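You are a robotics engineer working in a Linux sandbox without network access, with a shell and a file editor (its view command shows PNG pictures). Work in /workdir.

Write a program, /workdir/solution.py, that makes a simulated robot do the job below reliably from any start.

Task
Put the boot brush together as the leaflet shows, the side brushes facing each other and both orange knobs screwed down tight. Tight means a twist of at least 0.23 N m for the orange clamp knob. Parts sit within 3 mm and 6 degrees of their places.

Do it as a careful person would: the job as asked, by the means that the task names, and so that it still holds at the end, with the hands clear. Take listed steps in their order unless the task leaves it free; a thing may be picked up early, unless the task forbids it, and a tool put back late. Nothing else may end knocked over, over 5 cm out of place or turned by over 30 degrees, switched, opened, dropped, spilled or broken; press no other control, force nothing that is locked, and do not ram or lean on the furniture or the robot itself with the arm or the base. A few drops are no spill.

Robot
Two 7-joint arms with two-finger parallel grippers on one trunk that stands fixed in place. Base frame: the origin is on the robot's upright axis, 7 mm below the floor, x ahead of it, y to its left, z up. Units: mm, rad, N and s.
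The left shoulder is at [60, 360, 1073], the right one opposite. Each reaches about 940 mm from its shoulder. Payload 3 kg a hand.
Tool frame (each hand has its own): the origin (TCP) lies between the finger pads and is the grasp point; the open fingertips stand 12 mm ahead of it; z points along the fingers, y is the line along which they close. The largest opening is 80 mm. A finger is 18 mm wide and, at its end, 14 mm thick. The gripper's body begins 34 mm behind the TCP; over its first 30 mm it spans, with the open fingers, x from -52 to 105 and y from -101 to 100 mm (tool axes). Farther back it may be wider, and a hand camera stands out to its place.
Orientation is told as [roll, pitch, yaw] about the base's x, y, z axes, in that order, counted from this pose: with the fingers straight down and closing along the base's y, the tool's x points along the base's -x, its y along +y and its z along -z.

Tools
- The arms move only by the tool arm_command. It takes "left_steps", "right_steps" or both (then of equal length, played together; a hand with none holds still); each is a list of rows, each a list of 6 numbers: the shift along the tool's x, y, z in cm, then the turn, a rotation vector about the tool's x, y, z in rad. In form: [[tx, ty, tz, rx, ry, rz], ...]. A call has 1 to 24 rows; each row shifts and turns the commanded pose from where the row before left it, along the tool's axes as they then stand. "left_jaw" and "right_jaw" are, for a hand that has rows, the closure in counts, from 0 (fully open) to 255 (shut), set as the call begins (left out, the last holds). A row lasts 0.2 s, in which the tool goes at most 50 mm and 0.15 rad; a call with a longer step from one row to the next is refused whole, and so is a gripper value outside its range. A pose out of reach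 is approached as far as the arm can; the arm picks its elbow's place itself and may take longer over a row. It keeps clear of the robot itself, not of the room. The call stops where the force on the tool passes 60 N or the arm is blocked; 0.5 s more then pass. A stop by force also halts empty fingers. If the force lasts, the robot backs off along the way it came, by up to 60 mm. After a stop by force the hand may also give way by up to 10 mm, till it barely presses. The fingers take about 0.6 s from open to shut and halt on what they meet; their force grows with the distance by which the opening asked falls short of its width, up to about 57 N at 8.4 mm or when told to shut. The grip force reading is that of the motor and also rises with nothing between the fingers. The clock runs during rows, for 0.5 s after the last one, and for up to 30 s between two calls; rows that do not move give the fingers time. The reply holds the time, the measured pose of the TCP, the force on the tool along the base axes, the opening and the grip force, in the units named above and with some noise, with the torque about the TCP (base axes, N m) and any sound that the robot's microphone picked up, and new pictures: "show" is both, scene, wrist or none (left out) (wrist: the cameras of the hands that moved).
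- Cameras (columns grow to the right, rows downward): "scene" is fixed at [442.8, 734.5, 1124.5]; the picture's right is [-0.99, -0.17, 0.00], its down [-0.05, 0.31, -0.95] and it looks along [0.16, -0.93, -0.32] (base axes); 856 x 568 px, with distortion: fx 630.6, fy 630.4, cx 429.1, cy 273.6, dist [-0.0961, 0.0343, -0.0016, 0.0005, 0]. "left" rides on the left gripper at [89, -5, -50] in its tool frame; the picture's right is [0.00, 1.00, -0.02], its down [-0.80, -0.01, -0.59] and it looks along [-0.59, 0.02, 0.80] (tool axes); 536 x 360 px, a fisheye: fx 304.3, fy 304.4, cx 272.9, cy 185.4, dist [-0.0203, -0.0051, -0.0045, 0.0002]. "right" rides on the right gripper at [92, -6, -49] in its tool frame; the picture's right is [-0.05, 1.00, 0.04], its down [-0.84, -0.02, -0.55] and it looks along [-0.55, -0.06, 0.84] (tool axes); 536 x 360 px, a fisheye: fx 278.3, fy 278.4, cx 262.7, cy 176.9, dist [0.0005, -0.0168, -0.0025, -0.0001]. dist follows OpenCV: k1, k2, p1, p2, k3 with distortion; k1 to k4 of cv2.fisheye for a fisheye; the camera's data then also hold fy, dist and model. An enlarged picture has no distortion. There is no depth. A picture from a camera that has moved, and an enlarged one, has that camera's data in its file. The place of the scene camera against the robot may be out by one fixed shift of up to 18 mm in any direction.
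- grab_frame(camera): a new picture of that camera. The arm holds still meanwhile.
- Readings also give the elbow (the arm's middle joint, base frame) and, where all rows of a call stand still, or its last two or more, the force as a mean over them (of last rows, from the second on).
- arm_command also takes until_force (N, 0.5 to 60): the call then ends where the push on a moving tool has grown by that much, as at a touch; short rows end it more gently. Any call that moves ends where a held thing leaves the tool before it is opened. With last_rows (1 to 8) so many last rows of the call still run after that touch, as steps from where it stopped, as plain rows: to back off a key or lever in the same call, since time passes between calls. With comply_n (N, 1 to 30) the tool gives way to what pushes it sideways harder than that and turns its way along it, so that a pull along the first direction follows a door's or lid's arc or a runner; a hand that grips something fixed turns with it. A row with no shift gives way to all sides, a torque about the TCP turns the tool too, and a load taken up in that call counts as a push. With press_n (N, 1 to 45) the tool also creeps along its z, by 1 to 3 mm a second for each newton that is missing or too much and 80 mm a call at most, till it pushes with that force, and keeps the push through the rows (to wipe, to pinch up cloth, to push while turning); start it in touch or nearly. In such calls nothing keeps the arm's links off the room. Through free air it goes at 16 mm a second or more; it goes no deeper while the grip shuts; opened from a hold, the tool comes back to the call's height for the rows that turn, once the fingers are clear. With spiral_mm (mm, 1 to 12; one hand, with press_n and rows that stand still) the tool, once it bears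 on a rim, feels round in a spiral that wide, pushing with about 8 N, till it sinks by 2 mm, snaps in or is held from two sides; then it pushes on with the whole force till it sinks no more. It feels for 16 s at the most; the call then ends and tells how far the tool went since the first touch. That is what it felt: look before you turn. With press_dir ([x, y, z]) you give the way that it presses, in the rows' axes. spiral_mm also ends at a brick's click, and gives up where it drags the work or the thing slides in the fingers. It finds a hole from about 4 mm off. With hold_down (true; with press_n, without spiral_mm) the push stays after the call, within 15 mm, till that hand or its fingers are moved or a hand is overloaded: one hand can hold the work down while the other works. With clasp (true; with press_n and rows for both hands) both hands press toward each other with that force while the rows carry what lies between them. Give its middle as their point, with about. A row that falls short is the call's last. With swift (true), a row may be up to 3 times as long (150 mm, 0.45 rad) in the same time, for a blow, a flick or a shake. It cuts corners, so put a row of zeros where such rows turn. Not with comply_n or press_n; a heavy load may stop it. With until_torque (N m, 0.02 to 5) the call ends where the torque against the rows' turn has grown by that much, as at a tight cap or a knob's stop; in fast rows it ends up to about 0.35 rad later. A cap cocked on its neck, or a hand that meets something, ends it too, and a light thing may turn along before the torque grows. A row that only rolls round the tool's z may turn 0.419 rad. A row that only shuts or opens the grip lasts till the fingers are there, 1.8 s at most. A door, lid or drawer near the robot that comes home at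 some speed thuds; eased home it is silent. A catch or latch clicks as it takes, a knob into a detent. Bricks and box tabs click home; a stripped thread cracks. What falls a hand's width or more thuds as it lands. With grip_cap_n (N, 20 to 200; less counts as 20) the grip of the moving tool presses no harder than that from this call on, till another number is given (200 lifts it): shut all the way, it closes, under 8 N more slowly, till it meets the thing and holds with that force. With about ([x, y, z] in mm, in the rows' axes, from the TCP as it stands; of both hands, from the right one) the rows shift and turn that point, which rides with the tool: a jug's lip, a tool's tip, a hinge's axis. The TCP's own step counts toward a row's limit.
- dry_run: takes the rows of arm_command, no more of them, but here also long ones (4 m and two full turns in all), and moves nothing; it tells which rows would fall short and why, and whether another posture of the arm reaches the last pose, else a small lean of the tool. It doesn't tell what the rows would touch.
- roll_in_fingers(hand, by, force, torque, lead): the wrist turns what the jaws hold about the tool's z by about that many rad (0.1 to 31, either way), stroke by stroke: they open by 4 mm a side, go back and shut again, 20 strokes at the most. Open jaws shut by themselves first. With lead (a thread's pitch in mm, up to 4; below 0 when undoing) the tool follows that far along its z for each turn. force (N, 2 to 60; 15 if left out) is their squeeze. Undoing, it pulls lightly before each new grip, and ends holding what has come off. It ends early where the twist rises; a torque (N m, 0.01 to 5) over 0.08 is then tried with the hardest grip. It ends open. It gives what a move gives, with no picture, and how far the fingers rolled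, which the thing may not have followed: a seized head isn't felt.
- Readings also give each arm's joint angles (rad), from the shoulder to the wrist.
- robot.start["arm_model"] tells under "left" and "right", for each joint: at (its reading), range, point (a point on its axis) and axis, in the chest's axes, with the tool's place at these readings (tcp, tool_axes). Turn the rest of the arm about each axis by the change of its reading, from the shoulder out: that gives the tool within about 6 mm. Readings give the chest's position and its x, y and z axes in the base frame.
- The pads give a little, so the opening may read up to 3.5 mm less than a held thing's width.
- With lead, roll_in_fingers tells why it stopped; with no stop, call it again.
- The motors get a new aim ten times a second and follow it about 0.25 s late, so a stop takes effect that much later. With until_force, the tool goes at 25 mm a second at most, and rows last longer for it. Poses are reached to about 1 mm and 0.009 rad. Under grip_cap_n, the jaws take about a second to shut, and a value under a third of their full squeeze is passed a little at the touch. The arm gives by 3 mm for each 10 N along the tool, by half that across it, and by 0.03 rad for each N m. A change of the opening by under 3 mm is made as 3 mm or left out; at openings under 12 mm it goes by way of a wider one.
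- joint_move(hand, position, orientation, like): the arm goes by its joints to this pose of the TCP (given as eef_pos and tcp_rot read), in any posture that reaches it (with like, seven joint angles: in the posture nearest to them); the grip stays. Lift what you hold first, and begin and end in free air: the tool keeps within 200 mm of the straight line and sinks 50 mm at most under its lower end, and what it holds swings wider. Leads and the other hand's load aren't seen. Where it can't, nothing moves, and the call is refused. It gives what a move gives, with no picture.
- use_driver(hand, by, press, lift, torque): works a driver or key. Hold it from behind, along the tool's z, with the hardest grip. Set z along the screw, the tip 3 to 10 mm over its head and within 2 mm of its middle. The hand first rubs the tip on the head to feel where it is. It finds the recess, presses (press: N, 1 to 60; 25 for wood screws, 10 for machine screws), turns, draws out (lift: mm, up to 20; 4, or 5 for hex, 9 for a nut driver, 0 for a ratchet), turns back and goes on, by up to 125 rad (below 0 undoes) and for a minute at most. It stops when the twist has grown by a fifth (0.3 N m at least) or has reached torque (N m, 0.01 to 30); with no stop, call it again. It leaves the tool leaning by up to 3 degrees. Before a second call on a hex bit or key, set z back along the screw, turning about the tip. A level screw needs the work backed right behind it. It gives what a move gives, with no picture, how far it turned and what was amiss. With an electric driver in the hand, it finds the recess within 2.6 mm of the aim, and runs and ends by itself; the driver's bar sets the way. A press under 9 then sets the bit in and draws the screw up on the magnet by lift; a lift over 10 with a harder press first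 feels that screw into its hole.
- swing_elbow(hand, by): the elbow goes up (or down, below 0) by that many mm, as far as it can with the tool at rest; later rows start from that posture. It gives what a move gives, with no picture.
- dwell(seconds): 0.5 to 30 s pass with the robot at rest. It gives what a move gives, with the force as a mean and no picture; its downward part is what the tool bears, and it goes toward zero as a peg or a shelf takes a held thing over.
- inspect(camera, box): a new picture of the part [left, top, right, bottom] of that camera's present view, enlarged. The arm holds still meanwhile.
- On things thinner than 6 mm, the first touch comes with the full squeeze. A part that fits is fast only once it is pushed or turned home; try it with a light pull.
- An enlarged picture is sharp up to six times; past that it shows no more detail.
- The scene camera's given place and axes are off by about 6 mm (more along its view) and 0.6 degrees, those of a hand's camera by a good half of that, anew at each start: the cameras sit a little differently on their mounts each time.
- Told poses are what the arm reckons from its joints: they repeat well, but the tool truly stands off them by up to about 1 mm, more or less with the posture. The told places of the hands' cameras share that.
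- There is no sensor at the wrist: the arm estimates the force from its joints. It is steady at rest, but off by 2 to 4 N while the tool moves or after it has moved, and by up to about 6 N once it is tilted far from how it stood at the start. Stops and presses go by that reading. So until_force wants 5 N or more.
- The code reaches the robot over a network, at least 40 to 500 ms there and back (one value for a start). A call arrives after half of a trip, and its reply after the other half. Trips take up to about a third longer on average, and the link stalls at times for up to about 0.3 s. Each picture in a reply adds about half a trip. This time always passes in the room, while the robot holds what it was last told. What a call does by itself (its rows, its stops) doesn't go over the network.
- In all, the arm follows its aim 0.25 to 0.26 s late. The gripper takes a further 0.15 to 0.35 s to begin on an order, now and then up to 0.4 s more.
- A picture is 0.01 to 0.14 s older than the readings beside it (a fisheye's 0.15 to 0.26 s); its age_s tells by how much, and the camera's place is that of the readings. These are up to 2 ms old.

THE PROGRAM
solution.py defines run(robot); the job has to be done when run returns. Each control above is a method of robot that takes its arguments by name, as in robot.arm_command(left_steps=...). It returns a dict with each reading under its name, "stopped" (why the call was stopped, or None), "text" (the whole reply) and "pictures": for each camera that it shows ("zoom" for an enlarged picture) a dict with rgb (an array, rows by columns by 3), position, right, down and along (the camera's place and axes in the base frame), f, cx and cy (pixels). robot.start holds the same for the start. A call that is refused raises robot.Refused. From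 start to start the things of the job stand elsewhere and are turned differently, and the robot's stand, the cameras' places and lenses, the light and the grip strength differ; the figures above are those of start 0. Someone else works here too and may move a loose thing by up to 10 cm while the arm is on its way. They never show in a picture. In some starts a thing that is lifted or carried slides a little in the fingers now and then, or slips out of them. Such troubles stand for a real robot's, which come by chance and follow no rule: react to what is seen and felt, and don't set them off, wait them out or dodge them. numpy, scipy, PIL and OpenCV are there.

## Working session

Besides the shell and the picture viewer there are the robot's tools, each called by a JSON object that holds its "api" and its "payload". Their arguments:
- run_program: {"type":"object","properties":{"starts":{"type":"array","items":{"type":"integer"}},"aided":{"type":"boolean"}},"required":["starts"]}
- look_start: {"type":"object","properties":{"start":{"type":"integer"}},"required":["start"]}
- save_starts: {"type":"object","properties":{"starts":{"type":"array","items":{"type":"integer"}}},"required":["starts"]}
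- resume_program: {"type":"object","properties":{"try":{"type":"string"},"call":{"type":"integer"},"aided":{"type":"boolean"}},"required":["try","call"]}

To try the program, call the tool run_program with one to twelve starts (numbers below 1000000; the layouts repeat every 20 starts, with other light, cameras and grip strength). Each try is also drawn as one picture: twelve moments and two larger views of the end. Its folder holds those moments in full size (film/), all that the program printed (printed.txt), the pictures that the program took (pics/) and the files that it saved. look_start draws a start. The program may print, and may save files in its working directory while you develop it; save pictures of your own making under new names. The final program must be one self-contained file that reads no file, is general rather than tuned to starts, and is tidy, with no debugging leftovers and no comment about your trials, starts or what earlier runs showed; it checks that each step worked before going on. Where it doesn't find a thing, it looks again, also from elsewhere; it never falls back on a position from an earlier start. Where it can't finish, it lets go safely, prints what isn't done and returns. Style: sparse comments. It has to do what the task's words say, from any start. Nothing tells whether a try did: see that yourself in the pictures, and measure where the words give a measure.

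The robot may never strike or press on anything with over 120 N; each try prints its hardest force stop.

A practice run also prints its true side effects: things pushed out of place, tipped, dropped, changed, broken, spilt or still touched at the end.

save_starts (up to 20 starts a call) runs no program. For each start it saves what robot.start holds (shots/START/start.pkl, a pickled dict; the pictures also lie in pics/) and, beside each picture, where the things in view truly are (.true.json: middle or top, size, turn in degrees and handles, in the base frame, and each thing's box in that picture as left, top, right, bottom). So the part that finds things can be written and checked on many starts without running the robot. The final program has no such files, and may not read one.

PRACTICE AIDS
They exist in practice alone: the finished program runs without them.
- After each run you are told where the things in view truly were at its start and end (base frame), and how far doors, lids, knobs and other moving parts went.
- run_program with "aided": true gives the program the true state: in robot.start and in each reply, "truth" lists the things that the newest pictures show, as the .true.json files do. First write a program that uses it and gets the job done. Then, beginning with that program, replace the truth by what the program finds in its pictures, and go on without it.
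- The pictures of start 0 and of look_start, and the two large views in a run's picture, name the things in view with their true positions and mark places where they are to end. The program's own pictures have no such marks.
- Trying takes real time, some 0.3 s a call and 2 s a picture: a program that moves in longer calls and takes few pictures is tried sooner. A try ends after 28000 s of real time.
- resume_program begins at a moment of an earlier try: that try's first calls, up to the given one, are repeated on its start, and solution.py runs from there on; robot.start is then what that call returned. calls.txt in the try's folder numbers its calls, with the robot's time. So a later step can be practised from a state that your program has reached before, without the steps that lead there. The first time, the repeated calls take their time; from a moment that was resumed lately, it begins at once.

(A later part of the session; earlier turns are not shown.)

{"api": "run_program", "payload": {"starts": [15], "aided": true}}

```text
start 15: the program ran to its end; ended at 127 s after 45 calls; force stops 0; side effects: none; picture: runs/020_start15/film.png
truly, at the start (base frame, mm): boot brush base middle [768.0, -138.0, 791.0], turned 100.0 degrees; flat tread brush middle [570.0, 12.0, 762.0], turned -87.0 degrees; black riser middle [861.0, 49.0, 764.0], turned 0.0 degrees; dark side brush middle [721.0, 60.0, 758.0], turned -147.0 degrees; flat tread brush middle [565.0, -190.0, 762.0], turned 2.0 degrees; black riser middle [487.0, -309.0, 764.0], turned -96.0 degrees; dark side brush middle [761.0, -355.0, 758.0], turned 150.0 degrees; orange clamp knob middle [623.0, 131.0, 751.0], turned 147.0 degrees; orange clamp knob middle [502.0, -386.0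, 751.0], turned -163.0 degrees; silver stud middle [588.0, 205.0, 765.0], turned -129.0 degrees; red heel stud middle [616.0, 239.0, 767.0], turned -129.0 degrees; silver stud middle [645.0, 274.0, 765.0], turned -129.0 degrees; long stud block middle [630.0, 257.0, 751.0], turned -129.0 degrees
truly, at the end (base frame, mm): boot brush base middle [768.0, -138.0, 791.0], turned 100.0 degrees; flat tread brush middle [570.0, 12.0, 762.0], turned -87.0 degrees; black riser middle [861.0, 49.0, 764.0], turned 0.0 degrees; dark side brush middle [721.0, 60.0, 758.0], turned -147.0 degrees; flat tread brush middle [565.0, -190.0, 762.0], turned 2.0 degrees; black riser middle [487.0, -309.0, 764.0], turned -96.0 degrees; dark side brush middle [761.0, -355.0, 758.0], turned 150.0 degrees; orange clamp knob middle [623.0, 131.0, 751.0], turned 147.0 degrees; orange clamp knob middle [502.0, -386.0, 751.0], turned -163.0 degrees; boot brush leaflet middle [1006.0, -155.0, 866.0], turned -99.0 degrees; silver stud middle [588.0, 205.0, 765.0], turned -129.0 degrees; red heel stud middle [616.0, 239.0, 767.0], turned -129.0 degrees; long stud block middle [630.0, 257.0, 751.0], turned -129.0 degrees; silver stud middle [645.0, 274.0, 765.0], turned -129.0 degrees
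480 0 -1.8 434 None 0.6 0.004 [-1.  -0.8  1.7  2.6  2.5  0.6 -0.8] 1272.9
480 0 1.8 434 None 0.1 0.004 [-0.8 -1.7  1.8  2.8  2.5  1.1 -3.6] 1019.9
480 1.57 -1.8 300 None 0.6 0.003 [-1.7 -1.   1.7  2.3  1.5  1.9 -0.1] 1245.9
480 1.57 1.8 300 None 0.4 0.002 [-1.9 -0.4  2.1  2.3  1.2  1.4 -3.6] 1344.0
480 3.14 -1.8 142 None 0.4 0.005 [-1.7 -1.2  1.8  1.7  0.7  2.   0.4] 1180.1
480 3.14 1.8 142 None 1.0 0.005 [-2.  -0.7  2.3  1.8  0.3  1.7 -2.9] 1274.9
480 -1.57 -1.8 300 None 0.8 0.005 [-1.  -1.4  1.7  2.4  0.8  1.   0.7] 1099.1
480 -1.57 1.8 300 None 0.8 0.006 [-1.2 -0.7  1.9  2.4 -0.2  0.8 -2.1] 1302.1
650 0 -1.8 267 None 0.9 0.002 [-1.8 -0.7  2.2  2.   2.4  0.3 -0.8] 1277.8
650 0 1.8 267 None 0.4 0.264 [-1.4 -1.4  1.8  2.1  2.4  0.5 -3.6] 1103.1
650 1.57 -1.8 133 None 0.5 1.913 [-1.9 -0.7  2.2  1.9  0.9  0.8 -1.3] 1283.3
650 1.57 1.8 133 None 1.2 0.890 [-2.5 -0.5  2.9  1.9  0.6  0.7 -3.6] 1318.9
650 3.14 skip
650 3.14 skip
650 -1.57 -1.8 133 None 1.0 0.503 [-1.3 -1.6  1.8  2.   0.5  0.6  1.1] 1034.2
650 -1.57 1.8 133 None 1.1 2.080 [-1.8 -0.7  2.3  2.   0.1  0.5 -0.5] 1290.0
-61.687753811033986 None [ 655. -124.  907.] [ 0.14 -0.93  0.  ]
None [ 654. -122.  904.]
```

```bash
cd /workdir; ls; ls src src_v1; cat build.sh; wc -l src/*.py
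```

```text
__pycache__
build.sh
dev.py
e1.py
e2.py
e3.py
e4.py
e5.py
e6.py
e7.py
e7h.py
e8.py
fit1.py
fit2.py
fit3.py
fl.sh
geo.py
kn.py
lay.py
lg.sh
lib0.py
mont.py
off.py
pics
runs
sf.py
shots
solution.py
src
src_v1
start0
t1.py
t10.py
t2.py
t3.py
t4.py
t5.py
t6.py
t7.py
t8.py
t9.py
tmp
truth.py
src:
a_base.py
b_shapes.py
c_vision.py
d_colour.py
e_arm.py
f_bench.py
g_plan.py
h_job.py

src_v1:
a_base.py
b_shapes.py
c_vision.py
d_colour.py
e_arm.py
f_bench.py
g_plan.py
h_job.py
#!/bin/bash
cd /workdir; cat src/[a-z]_*.py > solution.py
[ "$1" = dev ] && cat dev.py $2 >> solution.py
python3 -m py_compile solution.py
  104 src/a_base.py
  187 src/b_shapes.py
  231 src/c_vision.py
  225 src/d_colour.py
   92 src/e_arm.py
  176 src/f_bench.py
  150 src/g_plan.py
  275 src/h_job.py
 1440 total
```

```bash
cd /workdir; cat src/a_base.py src/b_shapes.py
```

```text
"""Assembles the boot brush: tread brushes, risers, side brushes, then the two clamp knobs."""
import itertools

import cv2
import numpy as np
from scipy import ndimage
from scipy.optimize import least_squares, minimize
from scipy.spatial.transform import Rotation

UP = np.array([0.0, 0.0, 1.0])
DOWN = np.diag([-1.0, 1.0, -1.0])
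FINGERTIP = 12.0


class Failed(Exception):
    """A step did not work; it may be tried again."""


# ---------------------------------------------------------------- geometry

def norm(v):
    return float(np.linalg.norm(v))


def unit(v):
    return v / (np.linalg.norm(v, axis=-1, keepdims=True) + 1e-12)


def wrap(angle, period=2 * np.pi):
    return (angle + period / 2) % period - period / 2


def rot(vector):
    return cv2.Rodrigues(np.asarray(vector, float))[0]


def rotvec(matrix):
    return Rotation.from_matrix(matrix[:3, :3]).as_rotvec()


def frame(position=(0, 0, 0), axes=np.eye(3)):
    pose = np.eye(4)
    pose[:3, :3], pose[:3, 3] = axes, position
    return pose


def flat(x, y, z, yaw=0.0):
    return frame((x, y, z), rot(UP * yaw))


def inverse(pose):
    return frame(-pose[:3, :3].T @ pose[:3, 3], pose[:3, :3].T)


def apply(pose, points):
    return np.asarray(points, float) @ pose[:3, :3].T + pose[:3, 3]


def raised(pose, height):
    return frame(UP * height) @ pose


def at_height(pose, z):
    return raised(pose, z - pose[2, 3])


def nudge(step):
    return frame(step[:3], rot(step[3:6]))


def yaw_of(pose):
    return np.arctan2(pose[1, 0], pose[0, 0])


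def tilt_of(pose):
    return np.arccos(np.clip(pose[2, 2], -1, 1))


def swing(start, end):
    """The shortest turn from one direction to another, as a rotation vector."""
    axis = np.cross(start, end)
    return unit(axis) * np.arctan2(norm(axis), start @ end)


def tool_pose(position, yaw=0.0, pitch=0.0, roll=0.0):
    return frame(position, Rotation.from_euler("xyz", [roll, pitch, yaw]).as_matrix() @ DOWN)


def lean_and_yaw(pose):
    """Splits a tool's orientation into its lean from straight down and its turn about itself."""
    lean = swing(-UP, pose[:3, 2])
    return lean, yaw_of(rot(-lean) @ pose[:3, :3] @ DOWN)


def lean_of(pose):
    return np.pi - tilt_of(pose)


def backed_off(pose, height):
    """The tool's pose drawn up by that height in the plane of its pads."""
    way = UP - pose[2, 1] * pose[:3, 1]
    return frame(way * height / way[2]) @ pose


# ---------------------------------------------------------------- shapes

class Solid:
    """An upright prism with rounded edges, or a hole of that shape."""

    def __init__(self, material, size, foot=0.0, centre=(0, 0), bevel=0.0, corners=4, fuzz=0.5):
        self.material, self.bevel, self.fuzz = material, bevel, fuzz
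        self.hollow = hollow = material == "hole"
        half = np.array(size[:2]) / 2
        self.low, self.high = np.r_[centre - half, foot], np.r_[centre + half, foot + size[2]]
        half = half + (bevel if hollow else -bevel)
        if corners == 4:
            ring = np.array([[1, 1], [-1, 1], [-1, -1], [1, -1]]) * half
        else:
            angles = np.arange(corners) * 2 * np.pi / corners
            ring = np.c_[np.cos(angles), np.sin(angles)] * half
        ring = np.c_[(ring[::-1] if hollow else ring) + centre, np.zeros(corners)]
        bottom, top = ring + UP * (foot + bevel), ring + UP * (self.high[2] - bevel)
        self.corners = np.r_[bottom, top]
        sides = unit(np.cross(ring - np.roll(ring, 1, axis=0), UP))
        self.faces = np.r_[[UP, -UP], sides]
        lines = []
        for i in range(corners):
            lines += [(top[i - 1], top[i], sides[i], UP), (bottom[i - 1], bottom[i], sides[i], -UP)]
            if not hollow:
                lines.append((bottom[i - 1], top[i - 1], sides[i], sides[i - 1]))
        # One row a sample: point, direction and the normals of the two faces that meet there.
        self.edges = np.array([(a + (b - a) * t, unit(b - a), m, n) for a, b, m, n in lines
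                               for t in np.linspace(0, 1, int(norm(b - a) ** 0.65) + 2)[1:-1]])

    def riding(self, place):
        """A copy that rides loosely on the base, so that its edges tell nothing of the base's place."""
        centre = apply(place, (self.low + self.high) / 2)[:2]
        rider = Solid(self.material, self.high - self.low, self.low[2] + place[2, 3], centre, fuzz=3)
        rider.edges = rider.edges[:0]
        return rider


def grid(low, high, spacing):
    axes = [np.linspace(a, b, int(np.ceil((b - a) / spacing)) + 1) for a, b in zip(low, high)]
    return np.stack(np.meshgrid(*axes, indexing="ij"), -1).reshape(-1, len(axes))


def shell(low, high, spacing):
    points = grid(low, high, spacing)
    return points[(np.isclose(points, low) | np.isclose(points, high)).any(1)]


# Proportions of the kit in mm; its true scale is measured at the base.
PLATE, RIM, SHOULDER, STUD = 12.0, 17.0, 84.5, 99.0
POST_X, POCKET_Y = 95.0, 33.0
SHAPES = {
    "base": [Solid("green", (240, 131.8, PLATE - 3), 3, bevel=1.5),
             Solid("green", (152, 123, RIM - PLATE), PLATE, fuzz=-0.1),
             Solid("hole", (142.3, 46.3, RIM - PLATE), PLATE, (0, POCKET_Y)),
             Solid("hole", (142.3, 46.3, RIM - PLATE), PLATE, (0, -POCKET_Y)),
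             Solid("post", (13, 13, STUD - PLATE), PLATE, (POST_X, 0), fuzz=2.5),
             Solid("post", (13, 13, STUD - PLATE), PLATE, (-POST_X, 0), fuzz=2.5)],
    "tread brush": [Solid("wood", (140, 44, 18), bevel=1.5), Solid("straw", (132, 38, 22), 18, fuzz=2.5)],
    "riser": [Solid("black", (30, 44, 43), bevel=1), Solid("hole", (14.8, 14.8, 43), bevel=1)],
    "side brush": [Solid("wood", (30, 120, 32), bevel=1.5), Solid("bristle", (26, 114, 28), 2, (28, 0)),
                   Solid("hole", (14.8, 14.8, 32), bevel=1)],
    "knob": [Solid("orange", (34, 34, 12), 5, corners=8), Solid("collar", (23, 23, 5), corners=12, fuzz=-0.1),
             Solid("hole", (8.8, 8.8, 17), corners=12)],
}
REVERSIBLE = ("riser", "side brush")


class Part:
    def __init__(self, kind, pose, scale, riders=()):
        self.kind, self.pose, self.scale, self.riders = kind, pose, scale, list(riders)
        self.solids = [s for s in SHAPES[kind] if not s.hollow] + self.riders
        self.faces = self.solids[0].faces
        self.low = np.min([s.low for s in self.solids], axis=0) * scale
        self.high = np.max([s.high for s in self.solids], axis=0) * scale

    def at(self, pose, scale=None):
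        return Part(self.kind, pose, scale or self.scale, self.riders)

    @property
    def centre(self):
        return apply(self.pose, (self.low + self.high) / 2)

    @property
    def top(self):
        """The normal, in the part's own axes, of the face that lies uppermost."""
        return self.faces[(self.faces @ self.pose[2, :3]).argmax()]

    @property
    def upright(self):
        return self.top[2] > 0.5

    def boxes(self, margin=0.0):
        return [(self.pose, s.low * self.scale - margin, s.high * self.scale + margin) for s in self.solids]

    def surface(self):
        return np.concatenate([apply(pose, shell(low, high, 8)) for pose, low, high in self.boxes()])

    def corners(self):
        return [apply(self.pose, s.corners * self.scale) for s in self.solids]

    def extent(self, direction):
        return max((c @ direction).max() + s.bevel * self.scale for c, s in zip(self.corners(), self.solids))

    def resting(self, x, y, z):
        """The part with its middle over x, y and its lowest point at z."""
        return self.at(frame(np.array([x, y, z]) - [*self.centre[:2], -self.extent(-UP)]) @ self.pose)

    def posed(self, centre, axes):
        return self.at(frame(centre, axes) @ frame(-(self.low + self.high) / 2))

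    def turned(self, vector):
        return self.posed(self.centre, rot(vector) @ self.pose[:3, :3])

    def levelled(self, top=None):
        return self.turned(swing(self.pose[:3, :3] @ (self.top if top is None else top), UP))

    def lookalikes(self):
        """The poses that share this one's outline, each named the way up that is nearest to upright."""
        parts = [self, self.turned(self.pose[:3, 0] * np.pi / 2)] if self.kind == "riser" else [self]
        return [p.turned(p.pose[:3, 0] * np.pi) if p.kind in REVERSIBLE and p.pose[2, 2] < 0 else p for p in parts]


def hand_boxes(pose, width):
    """Fingertips, finger roots, body, camera and the housing opposite the camera."""
    w = width / 2
    limits = [((-9, w, -9), (9, w + 15, FINGERTIP)), ((-9, -w - 15, -9), (9, -w, FINGERTIP)),
              ((-10, w + 6, -19), (10, w + 21, -9)), ((-10, -w - 21, -19), (10, -w - 6, -9)),
              ((-11, w + 10, -35), (11, w + 27, -19)), ((-11, -w - 27, -35), (11, -w - 10, -19)),
              ((-24, -102, -60), (24, 102, -34)), ((-32, -103, -110), (32, 103, -60)),
              ((72, -22, -95), (116, 18, -50)), ((-55, -25, -95), (-24, 25, -48))]
    return [(pose, np.array(low, float), np.array(high, float)) for low, high in limits]


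def first_hit(eye, points, box, margin=0.0):
    """At what share of the way from the eye to each point the box begins; infinite where it is missed."""
    pose, low, high = box
    back = inverse(pose)
    origin = apply(back, eye)
    rays = apply(back, points) - origin + 1e-9
    a, b = (low - margin - origin) / rays, (high + margin - origin) / rays
    enter, leave = np.minimum(a, b).max(-1), np.maximum(a, b).min(-1)
    return np.where((enter < leave) & (enter > 0), enter, np.inf)


def screened(eye, points, boxes, margin):
    hidden = np.zeros(len(points), bool)
    for box in boxes:
        hidden |= first_hit(eye, points, box, margin) < 1
    return hidden


def box_distance(points, boxes):
    nearest = np.full(len(points), np.inf)
    for pose, low, high in boxes:
        local = apply(inverse(pose), points)
        beyond = np.maximum(low - local, local - high)
        distance = np.linalg.norm(np.maximum(beyond, 0), axis=1) + np.minimum(beyond.max(1), 0)
        nearest = np.minimum(nearest, distance)
    return nearest


def clearance(boxes, points):
    """The gap, up to 50 mm, between the points and boxes that share one pose."""
    local = apply(inverse(boxes[0][0]), points)
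    low, high = np.min([box[1] for box in boxes], axis=0), np.max([box[2] for box in boxes], axis=0)
    near = ((local > low - 50) & (local < high + 50)).all(1)
    return box_distance(points[near], boxes).min(initial=50.0)


# The wrist joint may stand anywhere on a circle behind the hand.
WRIST_BACK, WRIST_OUT, WRIST_RADIUS = 207.0, 88.0, 60.0


def hand_clearance(pose, width, points):
    x, y, z = apply(inverse(pose), points).T
    wrist = np.hypot(np.maximum(np.hypot(x, y) - WRIST_OUT, 0), z + WRIST_BACK) - WRIST_RADIUS
    return wrist.min(initial=clearance(hand_boxes(pose, width), points))


def hand_foot(pose, width):
    """The height of the lowest point of hand and wrist."""
    up = pose[2, :3]
    wrist = -WRIST_BACK * up[2] - WRIST_OUT * norm(up[:2]) - WRIST_RADIUS
    return pose[2, 3] + min(wrist, *(np.minimum(low * up, high * up).sum() for _, low, high in hand_boxes(pose, width)))
```

```bash
cd /workdir; cat src/c_vision.py src/d_colour.py
```

```text
# ---------------------------------------------------------------- measuring by edges

# The mix of red, green and blue that falls from a material to its surroundings.
EDGE_CONTRAST = {"green": (-0.5, -0.3, -0.2), "black": (-0.25, -0.55, -0.2), "hole": (0.4, 0.4, 0.2),
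                 "wood": (1.0, -0.6, -0.4), "orange": (0.8, -0.9, 0.0)}


class View:
    """One picture of a hand's camera."""

    def __init__(self, picture, arm):
        self.lens, self.arm, self.width = picture, arm, arm.width
        self.rgb = np.asarray(picture["rgb"], np.float32)
        self.smooth = cv2.GaussianBlur(self.rgb, (0, 0), 0.6)
        u, _, v = np.linalg.svd(np.array([picture[k] for k in ("right", "down", "along")]).T)
        self.told = frame(picture["position"], u @ v)
        self.materials = None

    @property
    def camera(self):
        return self.told @ self.arm.camera_error

    @property
    def tool(self):
        return self.told @ inverse(self.arm.mount)

    @property
    def fingers(self):
        return hand_boxes(self.tool, self.width)[:7]

    def bend(self, angle):
        return angle * np.polyval([*self.lens["dist"][::-1], 1], angle ** 2)

    def pixels(self, points):
        """Fisheye projection of points in the camera's frame."""
        lens = self.lens
        radius = np.hypot(points[..., 0], points[..., 1]) + 1e-9
        gain = self.bend(np.minimum(np.arctan2(radius, points[..., 2]), 1.4)) / radius
        return points[..., :2] * gain[..., None] * [lens["f"], lens["fy"]] + [lens["cx"], lens["cy"]]

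    def project(self, points):
        return self.pixels(apply(inverse(self.camera), points))

    def rays(self):
        """The direction in which each pixel looks."""
        lens, angles = self.lens, np.linspace(0, 1.4, 100)
        rows, columns = np.indices(self.rgb.shape[:2])
        offset = np.dstack([(columns - lens["cx"]) / lens["f"], (rows - lens["cy"]) / lens["fy"]])
        angle = np.interp(np.linalg.norm(offset, axis=2, keepdims=True), self.bend(angles), angles)
        return np.dstack([unit(offset) * np.sin(angle), np.cos(angle)]) @ self.camera[:3, :3].T

    def covers(self, pixels):
        size = np.array(self.rgb.shape[1::-1])
        inside = ((pixels > 3) & (pixels < size - 4)).all(-1)
        return inside & (np.linalg.norm(pixels - size / 2, axis=-1) < self.lens["f"])

    def shows(self, points, boxes=()):
        inside = self.covers(self.project(points))
        inside[inside] = ~screened(self.camera[:3, 3], points[inside], [*self.fingers, *boxes], 1.5)
        return inside


def sample(image, pixels):
    pixels = np.asarray(pixels, np.float32)
    return cv2.remap(image, pixels[..., 0], pixels[..., 1], cv2.INTER_LINEAR, borderMode=cv2.BORDER_REPLICATE)


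class Outline:
    """A part's expected outline in a view, with the edge strength across it at each sample."""

    def __init__(self, part, view, reach, others):
        self.view = view
        eye = apply(inverse(part.pose), view.camera[:3, 3]) / part.scale
        found = []
        for solid in SHAPES[part.kind]:
            if solid.material not in EDGE_CONTRAST:
                continue
            point, along, first, second = solid.edges.transpose(1, 0, 2)
            sight = unit(eye - point)
            outward = unit(np.cross(along, sight))
            outward *= np.sign((outward * (first if solid.hollow else first + second)).sum(1))[:, None]
            point = point + outward * solid.bevel
            own = [(np.eye(4), s.low - s.fuzz, s.high + s.fuzz) for s in part.solids[1:]]
            facing = (sight * second).sum(1)
            keep = facing > 0.2 if solid.hollow else facing * (sight * first).sum(1) < 0
            keep &= ~screened(eye, point, own, 0)
            alike = [(np.eye(4), s.low, s.high) for s in part.solids if s is not solid and s.material == solid.material]
            keep &= ~screened(eye, point - 40 * sight, alike, 0.3)
            contrast = np.tile(EDGE_CONTRAST[solid.material], (len(point), 1))
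            found.append(np.stack([point, along, outward, contrast], 1)[keep])
        found = np.concatenate(found)
        found = found[view.shows(apply(part.pose, found[:, 0] * part.scale), others)]
        self.points, along, outward, contrast = found.transpose(1, 0, 2)
        if not len(found):
            return
        self.pixels, ahead, outside = (view.project(apply(part.pose, self.points * part.scale + 0.1 * d))
                                       for d in (0, along, outward))
        tangent = unit(ahead - self.pixels)
        normal = tangent[:, ::-1] * [1, -1]
        gain = ((outside - self.pixels) * normal).sum(1) * 10
        self.normal = normal * np.sign(gain)[:, None]
        span = np.ceil(reach * np.median(np.abs(gain))) + 3
        self.offsets = np.arange(-span, span + 0.1, 0.5)
        line = self.pixels[:, None] + self.offsets[:, None] * self.normal[:, None]
        colours = np.mean([sample(view.smooth, line + k * tangent[:, None]) for k in (-2, -1, 0, 1, 2)], axis=0)
        level = ndimage.uniform_filter1d(colours.mean(2), 17, axis=1) + 25
        slope = -2 * ndimage.gaussian_filter1d((colours * contrast[:, None]).sum(2), 1.2, axis=1, order=1)
        self.strength = slope / level
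        self.slope = slope

    def displacement(self, pose, scale, camera):
        pixels = self.view.pixels(apply(inverse(camera) @ pose, self.points * scale))
        return ((pixels - self.pixels) * self.normal).sum(1)

    def votes(self, displacements, blur):
        merit = np.tanh(np.maximum(self.strength, 0) / 0.06)
        merit = ndimage.gaussian_filter1d(merit * (self.slope >= ndimage.maximum_filter1d(self.slope, 5, axis=1)),
                                          2 * blur, axis=1, mode="constant")
        index = np.clip(np.rint((displacements - self.offsets[0]) * 2), 0, len(self.offsets) - 1).astype(int)
        return merit[np.arange(len(merit)), index].sum(-1)

    def lock(self):
        """Takes the strongest edge near each sample as its counterpart."""
        index = np.clip((self.slope * np.exp(-(self.offsets / 3) ** 2 / 2)).argmax(1), 2, len(self.offsets) - 3)
        rows = np.arange(len(index))
        index += np.argmax([self.slope[rows, index + k] for k in (-1, 0, 1)], axis=0) - 1
        a, b, c = (self.slope[rows, index + k] for k in (-1, 0, 1))
        self.seen = self.offsets[index] + np.clip(0.25 * (a - c) / np.minimum(a - 2 * b + c, -1e-9), -0.5, 0.5)
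        self.weight = np.clip((self.strength[rows, index] - 0.012) / 0.025, 0, 1) * (b >= np.maximum(a, c))

    def misfit(self, pose, scale, camera):
        return (self.displacement(pose, scale, camera) - self.seen) * self.weight

    def agreement(self, pose, scale, camera):
        return (np.abs(self.displacement(pose, scale, camera) - self.seen) < 1.2) & (self.weight > 0.3)


def robust(misfit):
    return np.sign(misfit) * np.sqrt(np.log1p((misfit / 0.5) ** 2))


class Fit:
    """Aligns a part with its edges in the views.

    spread gives how far it may shift along and turn about the given axes, and grow.
    """

    def __init__(self, part, views, spread, others=(), axes=np.eye(3)):
        self.part, self.views, self.others, self.axes = part, views, others, axes
        self.basis = np.diag([*spread, 0][:7])[np.nonzero(spread)]
        self.support, self.visible, self.outlines = 0.0, 0, []
        radius = norm(part.high - part.low) / 2
        reach = max(spread[:3]) + max(spread[3:]) * radius
        for share in (1.0, 0.3):
            if self.trace(reach * share):
                self.search(share)
        for _ in range(2):
            if not self.trace(0.5):
                return
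            self.polish()
        agree = np.concatenate([o.agreement(self.part.pose, self.part.scale, o.view.camera) for o in self.outlines])
        self.support, self.visible = agree.mean(), len(agree)

    def moved(self, x):
        pivot, step = frame(self.part.centre, self.axes), x @ self.basis
        return pivot @ nudge(step) @ inverse(pivot) @ self.part.pose, self.part.scale + step[6]

    def trace(self, reach):
        outlines = [Outline(self.part, view, reach, self.others) for view in self.views]
        self.outlines = [o for o in outlines if len(o.points) > 5]
        return self.outlines

    def search(self, share):
        size = len(self.basis)
        rates = [np.array([o.displacement(*self.moved(x * 0.01), o.view.camera) * 100 for x in np.eye(size)])
                 for o in self.outlines]
        random, best = np.random.default_rng(0), np.zeros((1, size))
        for width, blur in ((1.0, 2.0), (0.3, 1.2), (0.1, 0.8)):
            trials = np.repeat(best, 2400 // len(best), axis=0)
            trials = np.r_[best, trials + random.uniform(-1, 1, trials.shape) * width * share]
            votes = sum(o.votes(trials @ rate, blur) for o, rate in zip(self.outlines, rates))
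            best = trials[np.argsort(-votes * (1 - 0.03 * (trials ** 2).sum(1)))[:20]]
        self.part = self.part.at(*self.moved(best[0]))

    def polish(self):
        def residuals(x):
            pose, scale = self.moved(x)
            return np.concatenate([robust(o.misfit(pose, scale, o.view.camera)) for o in self.outlines] + [2 * x])

        for outline in self.outlines:
            outline.lock()
        best = least_squares(residuals, np.zeros(len(self.basis)), max_nfev=12).x
        self.part = self.part.at(*self.moved(best))


def refit(part, views, near, far, others=(), axes=np.eye(3)):
    """The fit close to the expected pose, unless one farther off is clearly better."""
    near, far = (Fit(part, views, spread, others, axes) for spread in (near, far))
    return far if far.support > near.support + 0.15 and far.visible > 0.7 * near.visible else near


def best_fit(part, views, spread, others):
    return max((Fit(p, views, spread, others) for p in part.lookalikes()), key=lambda fit: fit.support)


def calibrate(base, outlines, views, rim=None):
    """Solves for the base's place and scale together with the errors of the cameras' mounts."""
    arms = list(dict.fromkeys(view.arm for view in views))
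    spread = np.r_[20, 20, 20, 0.1, 0.05, np.tile([3, 3, 4, 0.006, 0.006, 0.006], len(arms))]

    def adopt(x):
        x = x * spread
        for i, arm in enumerate(arms):
            arm.camera_error = nudge(x[5 + 6 * i:])
        return base.pose @ flat(*x[:4]), base.scale + x[4]

    def residuals(x, loss):
        pose, scale = adopt(x)
        touch = [] if rim is None else [10 * (pose[2, 3] + RIM * scale - rim)]
        return np.concatenate([loss(o.misfit(pose, scale, o.view.camera)) for o in outlines] + [x, touch])

    x = least_squares(residuals, np.zeros(len(spread)), args=(np.positive,), max_nfev=10).x
    for _ in range(3):
        x = least_squares(residuals, x, args=(robust,), max_nfev=15).x
        solved = Part("base", *adopt(x))
        outlines = [o for o in (Outline(solved, view, 0.5, ()) for view in views) if len(o.points) > 20]
        for outline in outlines:
            outline.lock()
    return solved


# ---------------------------------------------------------------- finding by colour

# Mean and spread of log(red / green), log(green) and log(blue / green), counted from the table's.
MATERIALS = {"table": ((0, 0, 0), (0.025, 0.3, 0.035)), "green": ((-0.16, -0.58, -0.05), (0.07, 0.22, 0.07)),
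             "black": ((0.08, -0.9, 0.13), (0.045, 0.4, 0.07)), "straw": ((0.35, -1.1, -0.36), (0.1, 0.35, 0.17)),
             "wood": ((0.33, -0.1, -0.22), (0.07, 0.3, 0.1)), "bristle": ((0.24, -1.1, 0), (0.1, 0.35, 0.11)),
             "orange": ((0.66, -0.3, -0.27), (0.13, 0.25, 0.2)), "paper": ((0.12, 0.27, 0.13), (0.04, 0.2, 0.07)),
             "other": ((0, 0, 0), (1, 1, 1))}
CHANNEL = {name: i for i, name in enumerate(MATERIALS)}
CHANNEL |= {"collar": CHANNEL["black"], "post": CHANNEL["green"]}
CELL = 4.0
AREA = np.stack(np.mgrid[220:1040:CELL, -620:620:CELL], -1)


def cell_of(points):
    index = np.rint((points[..., :2] - AREA[0, 0]) / CELL)
    return tuple(np.clip(index, 0, np.array(AREA.shape[:2]) - 1).astype(int).T)


def lifted(places, z):
    return np.c_[places.reshape(-1, 2), np.full(places.size // 2, z)]


def classify(view, bare, boxes):
    """Gives each pixel its likely materials; the commonest colour at the bare points is the table's."""
    logs = np.log(cv2.GaussianBlur(view.rgb, (0, 0), 1.3) + 6)
    tints = logs - logs[..., 1:2] * np.float32([1, 0, 1])
    bare = bare[view.shows(bare, boxes)]
    if len(bare) < 20:
        view.materials = np.zeros((*tints.shape[:2], len(MATERIALS)), np.float32)
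        return
    seen = sample(tints, view.project(bare[::len(bare) // 500 + 1])[None])[0]
    alike = np.exp(-(((seen[:, None] - seen) / MATERIALS["table"][1]) ** 2).sum(2) / 2)
    tints -= np.average(seen, axis=0, weights=alike[alike.sum(1).argmax()])
    odds = np.dstack([np.exp(-(((tints - mean) / spread) ** 2).sum(2) / 2) / spread.prod()
                      for mean, spread in np.float32(list(MATERIALS.values()))])
    view.materials = odds / (odds.sum(2, keepdims=True) + 1e-12)


def materials_at(view, points, boxes=()):
    found = np.zeros((len(points), len(MATERIALS)), np.float32)
    shown = view.shows(points, boxes)
    columns, rows = np.rint(view.project(points[shown])).astype(int).T
    found[shown] = view.materials[rows, columns]
    return found


class Plan:
    """Top-down maps of the materials that the views show at each height."""

    def __init__(self, views, boxes=()):
        self.views, self.boxes, self.levels = views, boxes, {}

    def level(self, z):
        z = round(z / 3) * 3
        if z not in self.levels:
            total = sum(materials_at(view, lifted(AREA, z), self.boxes) for view in self.views)
            self.levels[z] = (total / np.maximum(total.sum(1, keepdims=True), 1)).reshape(*AREA.shape[:2], -1)
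        return self.levels[z]

    def likeness(self, part):
        """For each cell, how well the colours match the part if its middle stood there."""
        half = int(norm(part.high - part.low) / 2 / CELL) + 4
        layers = sorted(((c[:, 2].max(), CHANNEL[s.material], c) for s, c in zip(part.solids, part.corners())
                         if s.material != "post"), key=lambda layer: layer[0])
        labels = np.zeros((2 * half + 1,) * 2, np.uint8)
        for label, (_, _, corners) in enumerate(layers, 1):
            outline = np.int32(((corners - part.centre)[:, 1::-1] / CELL + half) * 16)
            cv2.fillConvexPoly(labels, cv2.convexHull(outline), label, shift=4)
        gap = ndimage.distance_transform_edt(labels == 0)
        around = (gap > 1) & (gap < 3.5)
        score = 0
        for label, (top, channel, _) in enumerate(layers, 1):
            inside = labels == label
            kernel = (inside - 0.7 * around * inside.sum() / around.sum()) / (labels > 0).sum()
            score = score + cv2.filter2D(self.level(top)[..., channel], -1, kernel)
        return score

    def candidates(self, part, support, allowed, least=0.3):
        """Likely places of the part, resting as it does now at the given height, with their scores."""
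        turned = [part.at(flat(0, 0, 0, yaw) @ part.pose).resting(0, 0, support)
                  for yaw in np.linspace(0, 2 * np.pi, 48, endpoint=False)]
        scores = np.array([self.likeness(p) for p in turned]) * allowed
        best = scores.max(0)
        peaks = np.argwhere((best > least) & (best == ndimage.maximum_filter(best, 11)))
        found = [(best[i, j], turned[scores[:, i, j].argmax()].resting(*AREA[i, j], support)) for i, j in peaks]
        return sorted(found, key=lambda item: -item[0])[:6]


class Search:
    """Looks for a part in any pose, by the colours that the known things leave unexplained."""

    def __init__(self, part, views, known, table):
        self.part, self.views, self.table, self.random = part, views, table, np.random.default_rng(0)
        self.maps = [self.unexplained(view, known) for view in views]
        self.points, self.normals, self.channels = map(np.array, zip(*self.patches(part.posed((0, 0, 0), np.eye(3)))))
        self.normals *= 4 / np.abs(self.normals).sum()

    @staticmethod
    def patches(part):
        """Points on the surface, each with its normal scaled by its area, and its material."""
        spacing = np.prod(part.high - part.low) ** (1 / 3) / 4
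        for solid, (pose, low, high) in zip(part.solids, part.boxes()):
            size = (high - low) * ([1, 1, 1] if len(solid.faces) == 6 else [0.86, 0.86, 1])
            for normal in np.r_[np.eye(3), -np.eye(3)]:
                counts = np.where(normal, 1, np.ceil(size / spacing)).astype(int)
                cells = (np.argwhere(np.ones(counts)) + 0.5) / counts + (normal - 1) / 2
                points = apply(pose, (low + high) / 2 + cells * size)
                for point in points[box_distance(points + normal, part.boxes()) > 0]:
                    yield point, normal * size[normal == 0].prod() / len(points), CHANNEL[solid.material]

    @staticmethod
    def unexplained(view, known):
        """For each pixel, how much better each material would explain it, and how far off the known things are."""
        eye = view.camera[:3, 3]
        ends = eye + view.rays()
        depth = np.where(view.covers(view.project(ends)), np.inf, 0)
        expected = view.materials[..., CHANNEL["table"]]
        things = [(box, solid.material) for part in known for solid, box in zip(part.solids, part.boxes())]
        for box, material in things + [(box, "other") for box in view.fingers]:
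            distance = first_hit(eye, ends, box)
            expected = np.where(distance < depth, view.materials[..., CHANNEL[material]], expected)
            depth = np.minimum(depth, distance)
        return view.materials - np.maximum(expected, 0.25)[..., None], depth

    def merits(self, centres, axes):
        """Scores the poses, after raising those that reach into the table."""
        points = self.points @ axes.transpose(0, 2, 1)
        centres[:, 2] = np.maximum(centres[:, 2], self.table - points[..., 2].min(1))
        points += centres[:, None]
        normals = self.normals @ axes.transpose(0, 2, 1)
        total, seen = 0, 1
        for view, (gain, depth) in zip(self.views, self.maps):
            sight = view.camera[:3, 3] - points
            distance = np.linalg.norm(sight, axis=2)
            pixels = np.clip(np.rint(view.project(points)), 0, np.array(depth.shape[::-1]) - 1).astype(int)
            rows, columns = pixels[..., 1], pixels[..., 0]
            weight = np.maximum((normals * sight).sum(2), 0) / distance * (distance < depth[rows, columns] + 3)
            total, seen = total + (weight * gain[rows, columns, self.channels]).sum(1), seen + weight.sum(1)
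        return total / np.sqrt(seen * len(self.views))

    def spots(self, places):
        """Where above these places the part's colours gather."""
        points = np.concatenate([lifted(places, self.table + z) for z in range(10, 125, 12)])
        total, seen = 0, 2
        for view, (gain, depth) in zip(self.views, self.maps):
            pixels = np.clip(np.rint(view.project(points)), 0, np.array(depth.shape[::-1]) - 1).astype(int)
            shown = np.linalg.norm(points - view.camera[:3, 3], axis=1) < depth[pixels[:, 1], pixels[:, 0]]
            gain = cv2.GaussianBlur(gain[..., np.unique(self.channels)].max(2), (0, 0), 3)
            total, seen = total + shown * gain[pixels[:, 1], pixels[:, 0]], seen + shown
        scores = total / seen
        for _ in range(5):
            spot = points[scores.argmax()]
            scores[np.linalg.norm(points - spot, axis=1) < 60] = -1
            yield spot

    def refine(self, spot):
        """The best pose near the spot, with its merit."""
        size = norm(self.part.high - self.part.low)
        centres = spot + self.random.normal(size=(3000, 3)) * [size / 7, size / 7, 8]
        faces = self.part.faces[self.random.integers(len(self.part.faces), size=3000)]
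        level = Rotation.from_euler("zyz", np.c_[-np.arctan2(faces[:, 1], faces[:, 0]), -np.arccos(faces[:, 2]),
                                                 self.random.uniform(0, 2 * np.pi, 3000)])
        tilts = self.random.normal(size=(3000, 3)) * self.random.choice([0, 0.4], size=(3000, 1))
        axes = (Rotation.from_rotvec(tilts) * level).as_matrix()
        keep = np.argsort(-self.merits(centres, axes))
        for count, width in ((40, 0.25), (40, 0.2), (24, 0.15), (16, 0.1), (8, 0.07), (4, 0.04), (2, 0.025)):
            centres, axes = (np.repeat(a[keep[:count]], 960 // count, axis=0) for a in (centres, axes))
            steps = self.random.normal(size=(960, 6)) * width
            steps[::960 // count] = 0
            centres, axes = centres + steps[:, :3] * size / 4, Rotation.from_rotvec(steps[:, 3:]).as_matrix() @ axes
            merits = self.merits(centres, axes)
            keep = merits.reshape(count, -1).argmax(1) + np.arange(0, 960, 960 // count)
            keep = keep[np.argsort(-merits[keep])]
        return merits[keep[0]], self.part.posed(centres[keep[0]], axes[keep[0]])


class Room:
    """The table's outline, and the space taken by leaflets and other things that are not parts."""

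    def __init__(self, views, table, parts):
        ground = Plan(views).level(table)
        bare = ndimage.binary_opening(ground[..., CHANNEL["table"]] > 0.7, iterations=3)
        labels, _ = ndimage.label(ndimage.binary_dilation(bare, iterations=6))
        bare &= labels == np.bincount(labels[bare]).argmax()
        self.bare = lifted(AREA[bare], table)
        self.top = self.hull(bare)
        beyond = self.hull(np.maximum.accumulate(bare, axis=0))
        paper = (ground[..., CHANNEL["paper"]] > 0.5) & (ground[..., CHANNEL["table"]] < 0.1)
        paper &= ndimage.binary_erosion(beyond, iterations=3) & (AREA[..., 0] > AREA[bare][:, 0].mean())
        behind = np.maximum.accumulate(ndimage.binary_opening(paper, np.ones((3, 5))), axis=0)
        self.top &= ~behind
        behind = ndimage.maximum_filter1d(behind, 7, axis=1)
        slope = np.c_[AREA[behind], table + 1.5 * CELL * np.cumsum(behind, axis=0)[behind]]
        self.obstacles = np.r_[slope[slope[:, 2] < table + 290][::2],
                               self.carve(views, table, parts, beyond, behind)]

    @staticmethod
    def hull(mask):
        corners = cv2.convexHull(np.int32(np.argwhere(mask)[:, ::-1]))
        return cv2.fillConvexPoly(np.zeros(mask.shape, np.uint8), corners, 1) > 0

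    @staticmethod
    def carve(views, table, parts, tabletop, leaflets):
        """Points above the table through which no view sees the table or a part."""
        heights = table + np.arange(6, 220, 2 * CELL)
        taken = np.repeat((tabletop & ~leaflets)[::2, ::2, None], len(heights), axis=2)
        cells = np.argwhere(taken)
        points = np.c_[AREA[::2, ::2][cells[:, 0], cells[:, 1]], heights[cells[:, 2]]]
        sightings = np.zeros(len(points))
        boxes = [box for part in parts for box in part.boxes(5)]
        for view in views:
            eye, found = view.camera[:3, 3], materials_at(view, points)
            ends = eye + (points - eye) * (eye[2] - table) / (eye[2] - points[:, 2:])
            shown, on_table = found.sum(1) > 0.5, ~leaflets[cell_of(ends)]
            clear = found[:, [CHANNEL["table"], CHANNEL["green"]]].sum(1) > 0.5
            clear |= (found[:, CHANNEL["paper"]] > 0.5) & ~on_table | shown & ~tabletop[cell_of(ends)]
            clear[shown & ~clear] = screened(eye, ends[shown & ~clear], boxes, 0)
            cells, points, sightings = cells[~clear], points[~clear], (sightings + shown * on_table)[~clear]
        taken[:] = False
        taken[tuple(cells[sightings > (points[:, 2] > table + 40)].T)] = True
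        taken = ndimage.binary_opening(taken, np.ones((2, 2, 2)))
        return points[(taken & ~ndimage.binary_erosion(taken))[tuple(cells.T)]]
```

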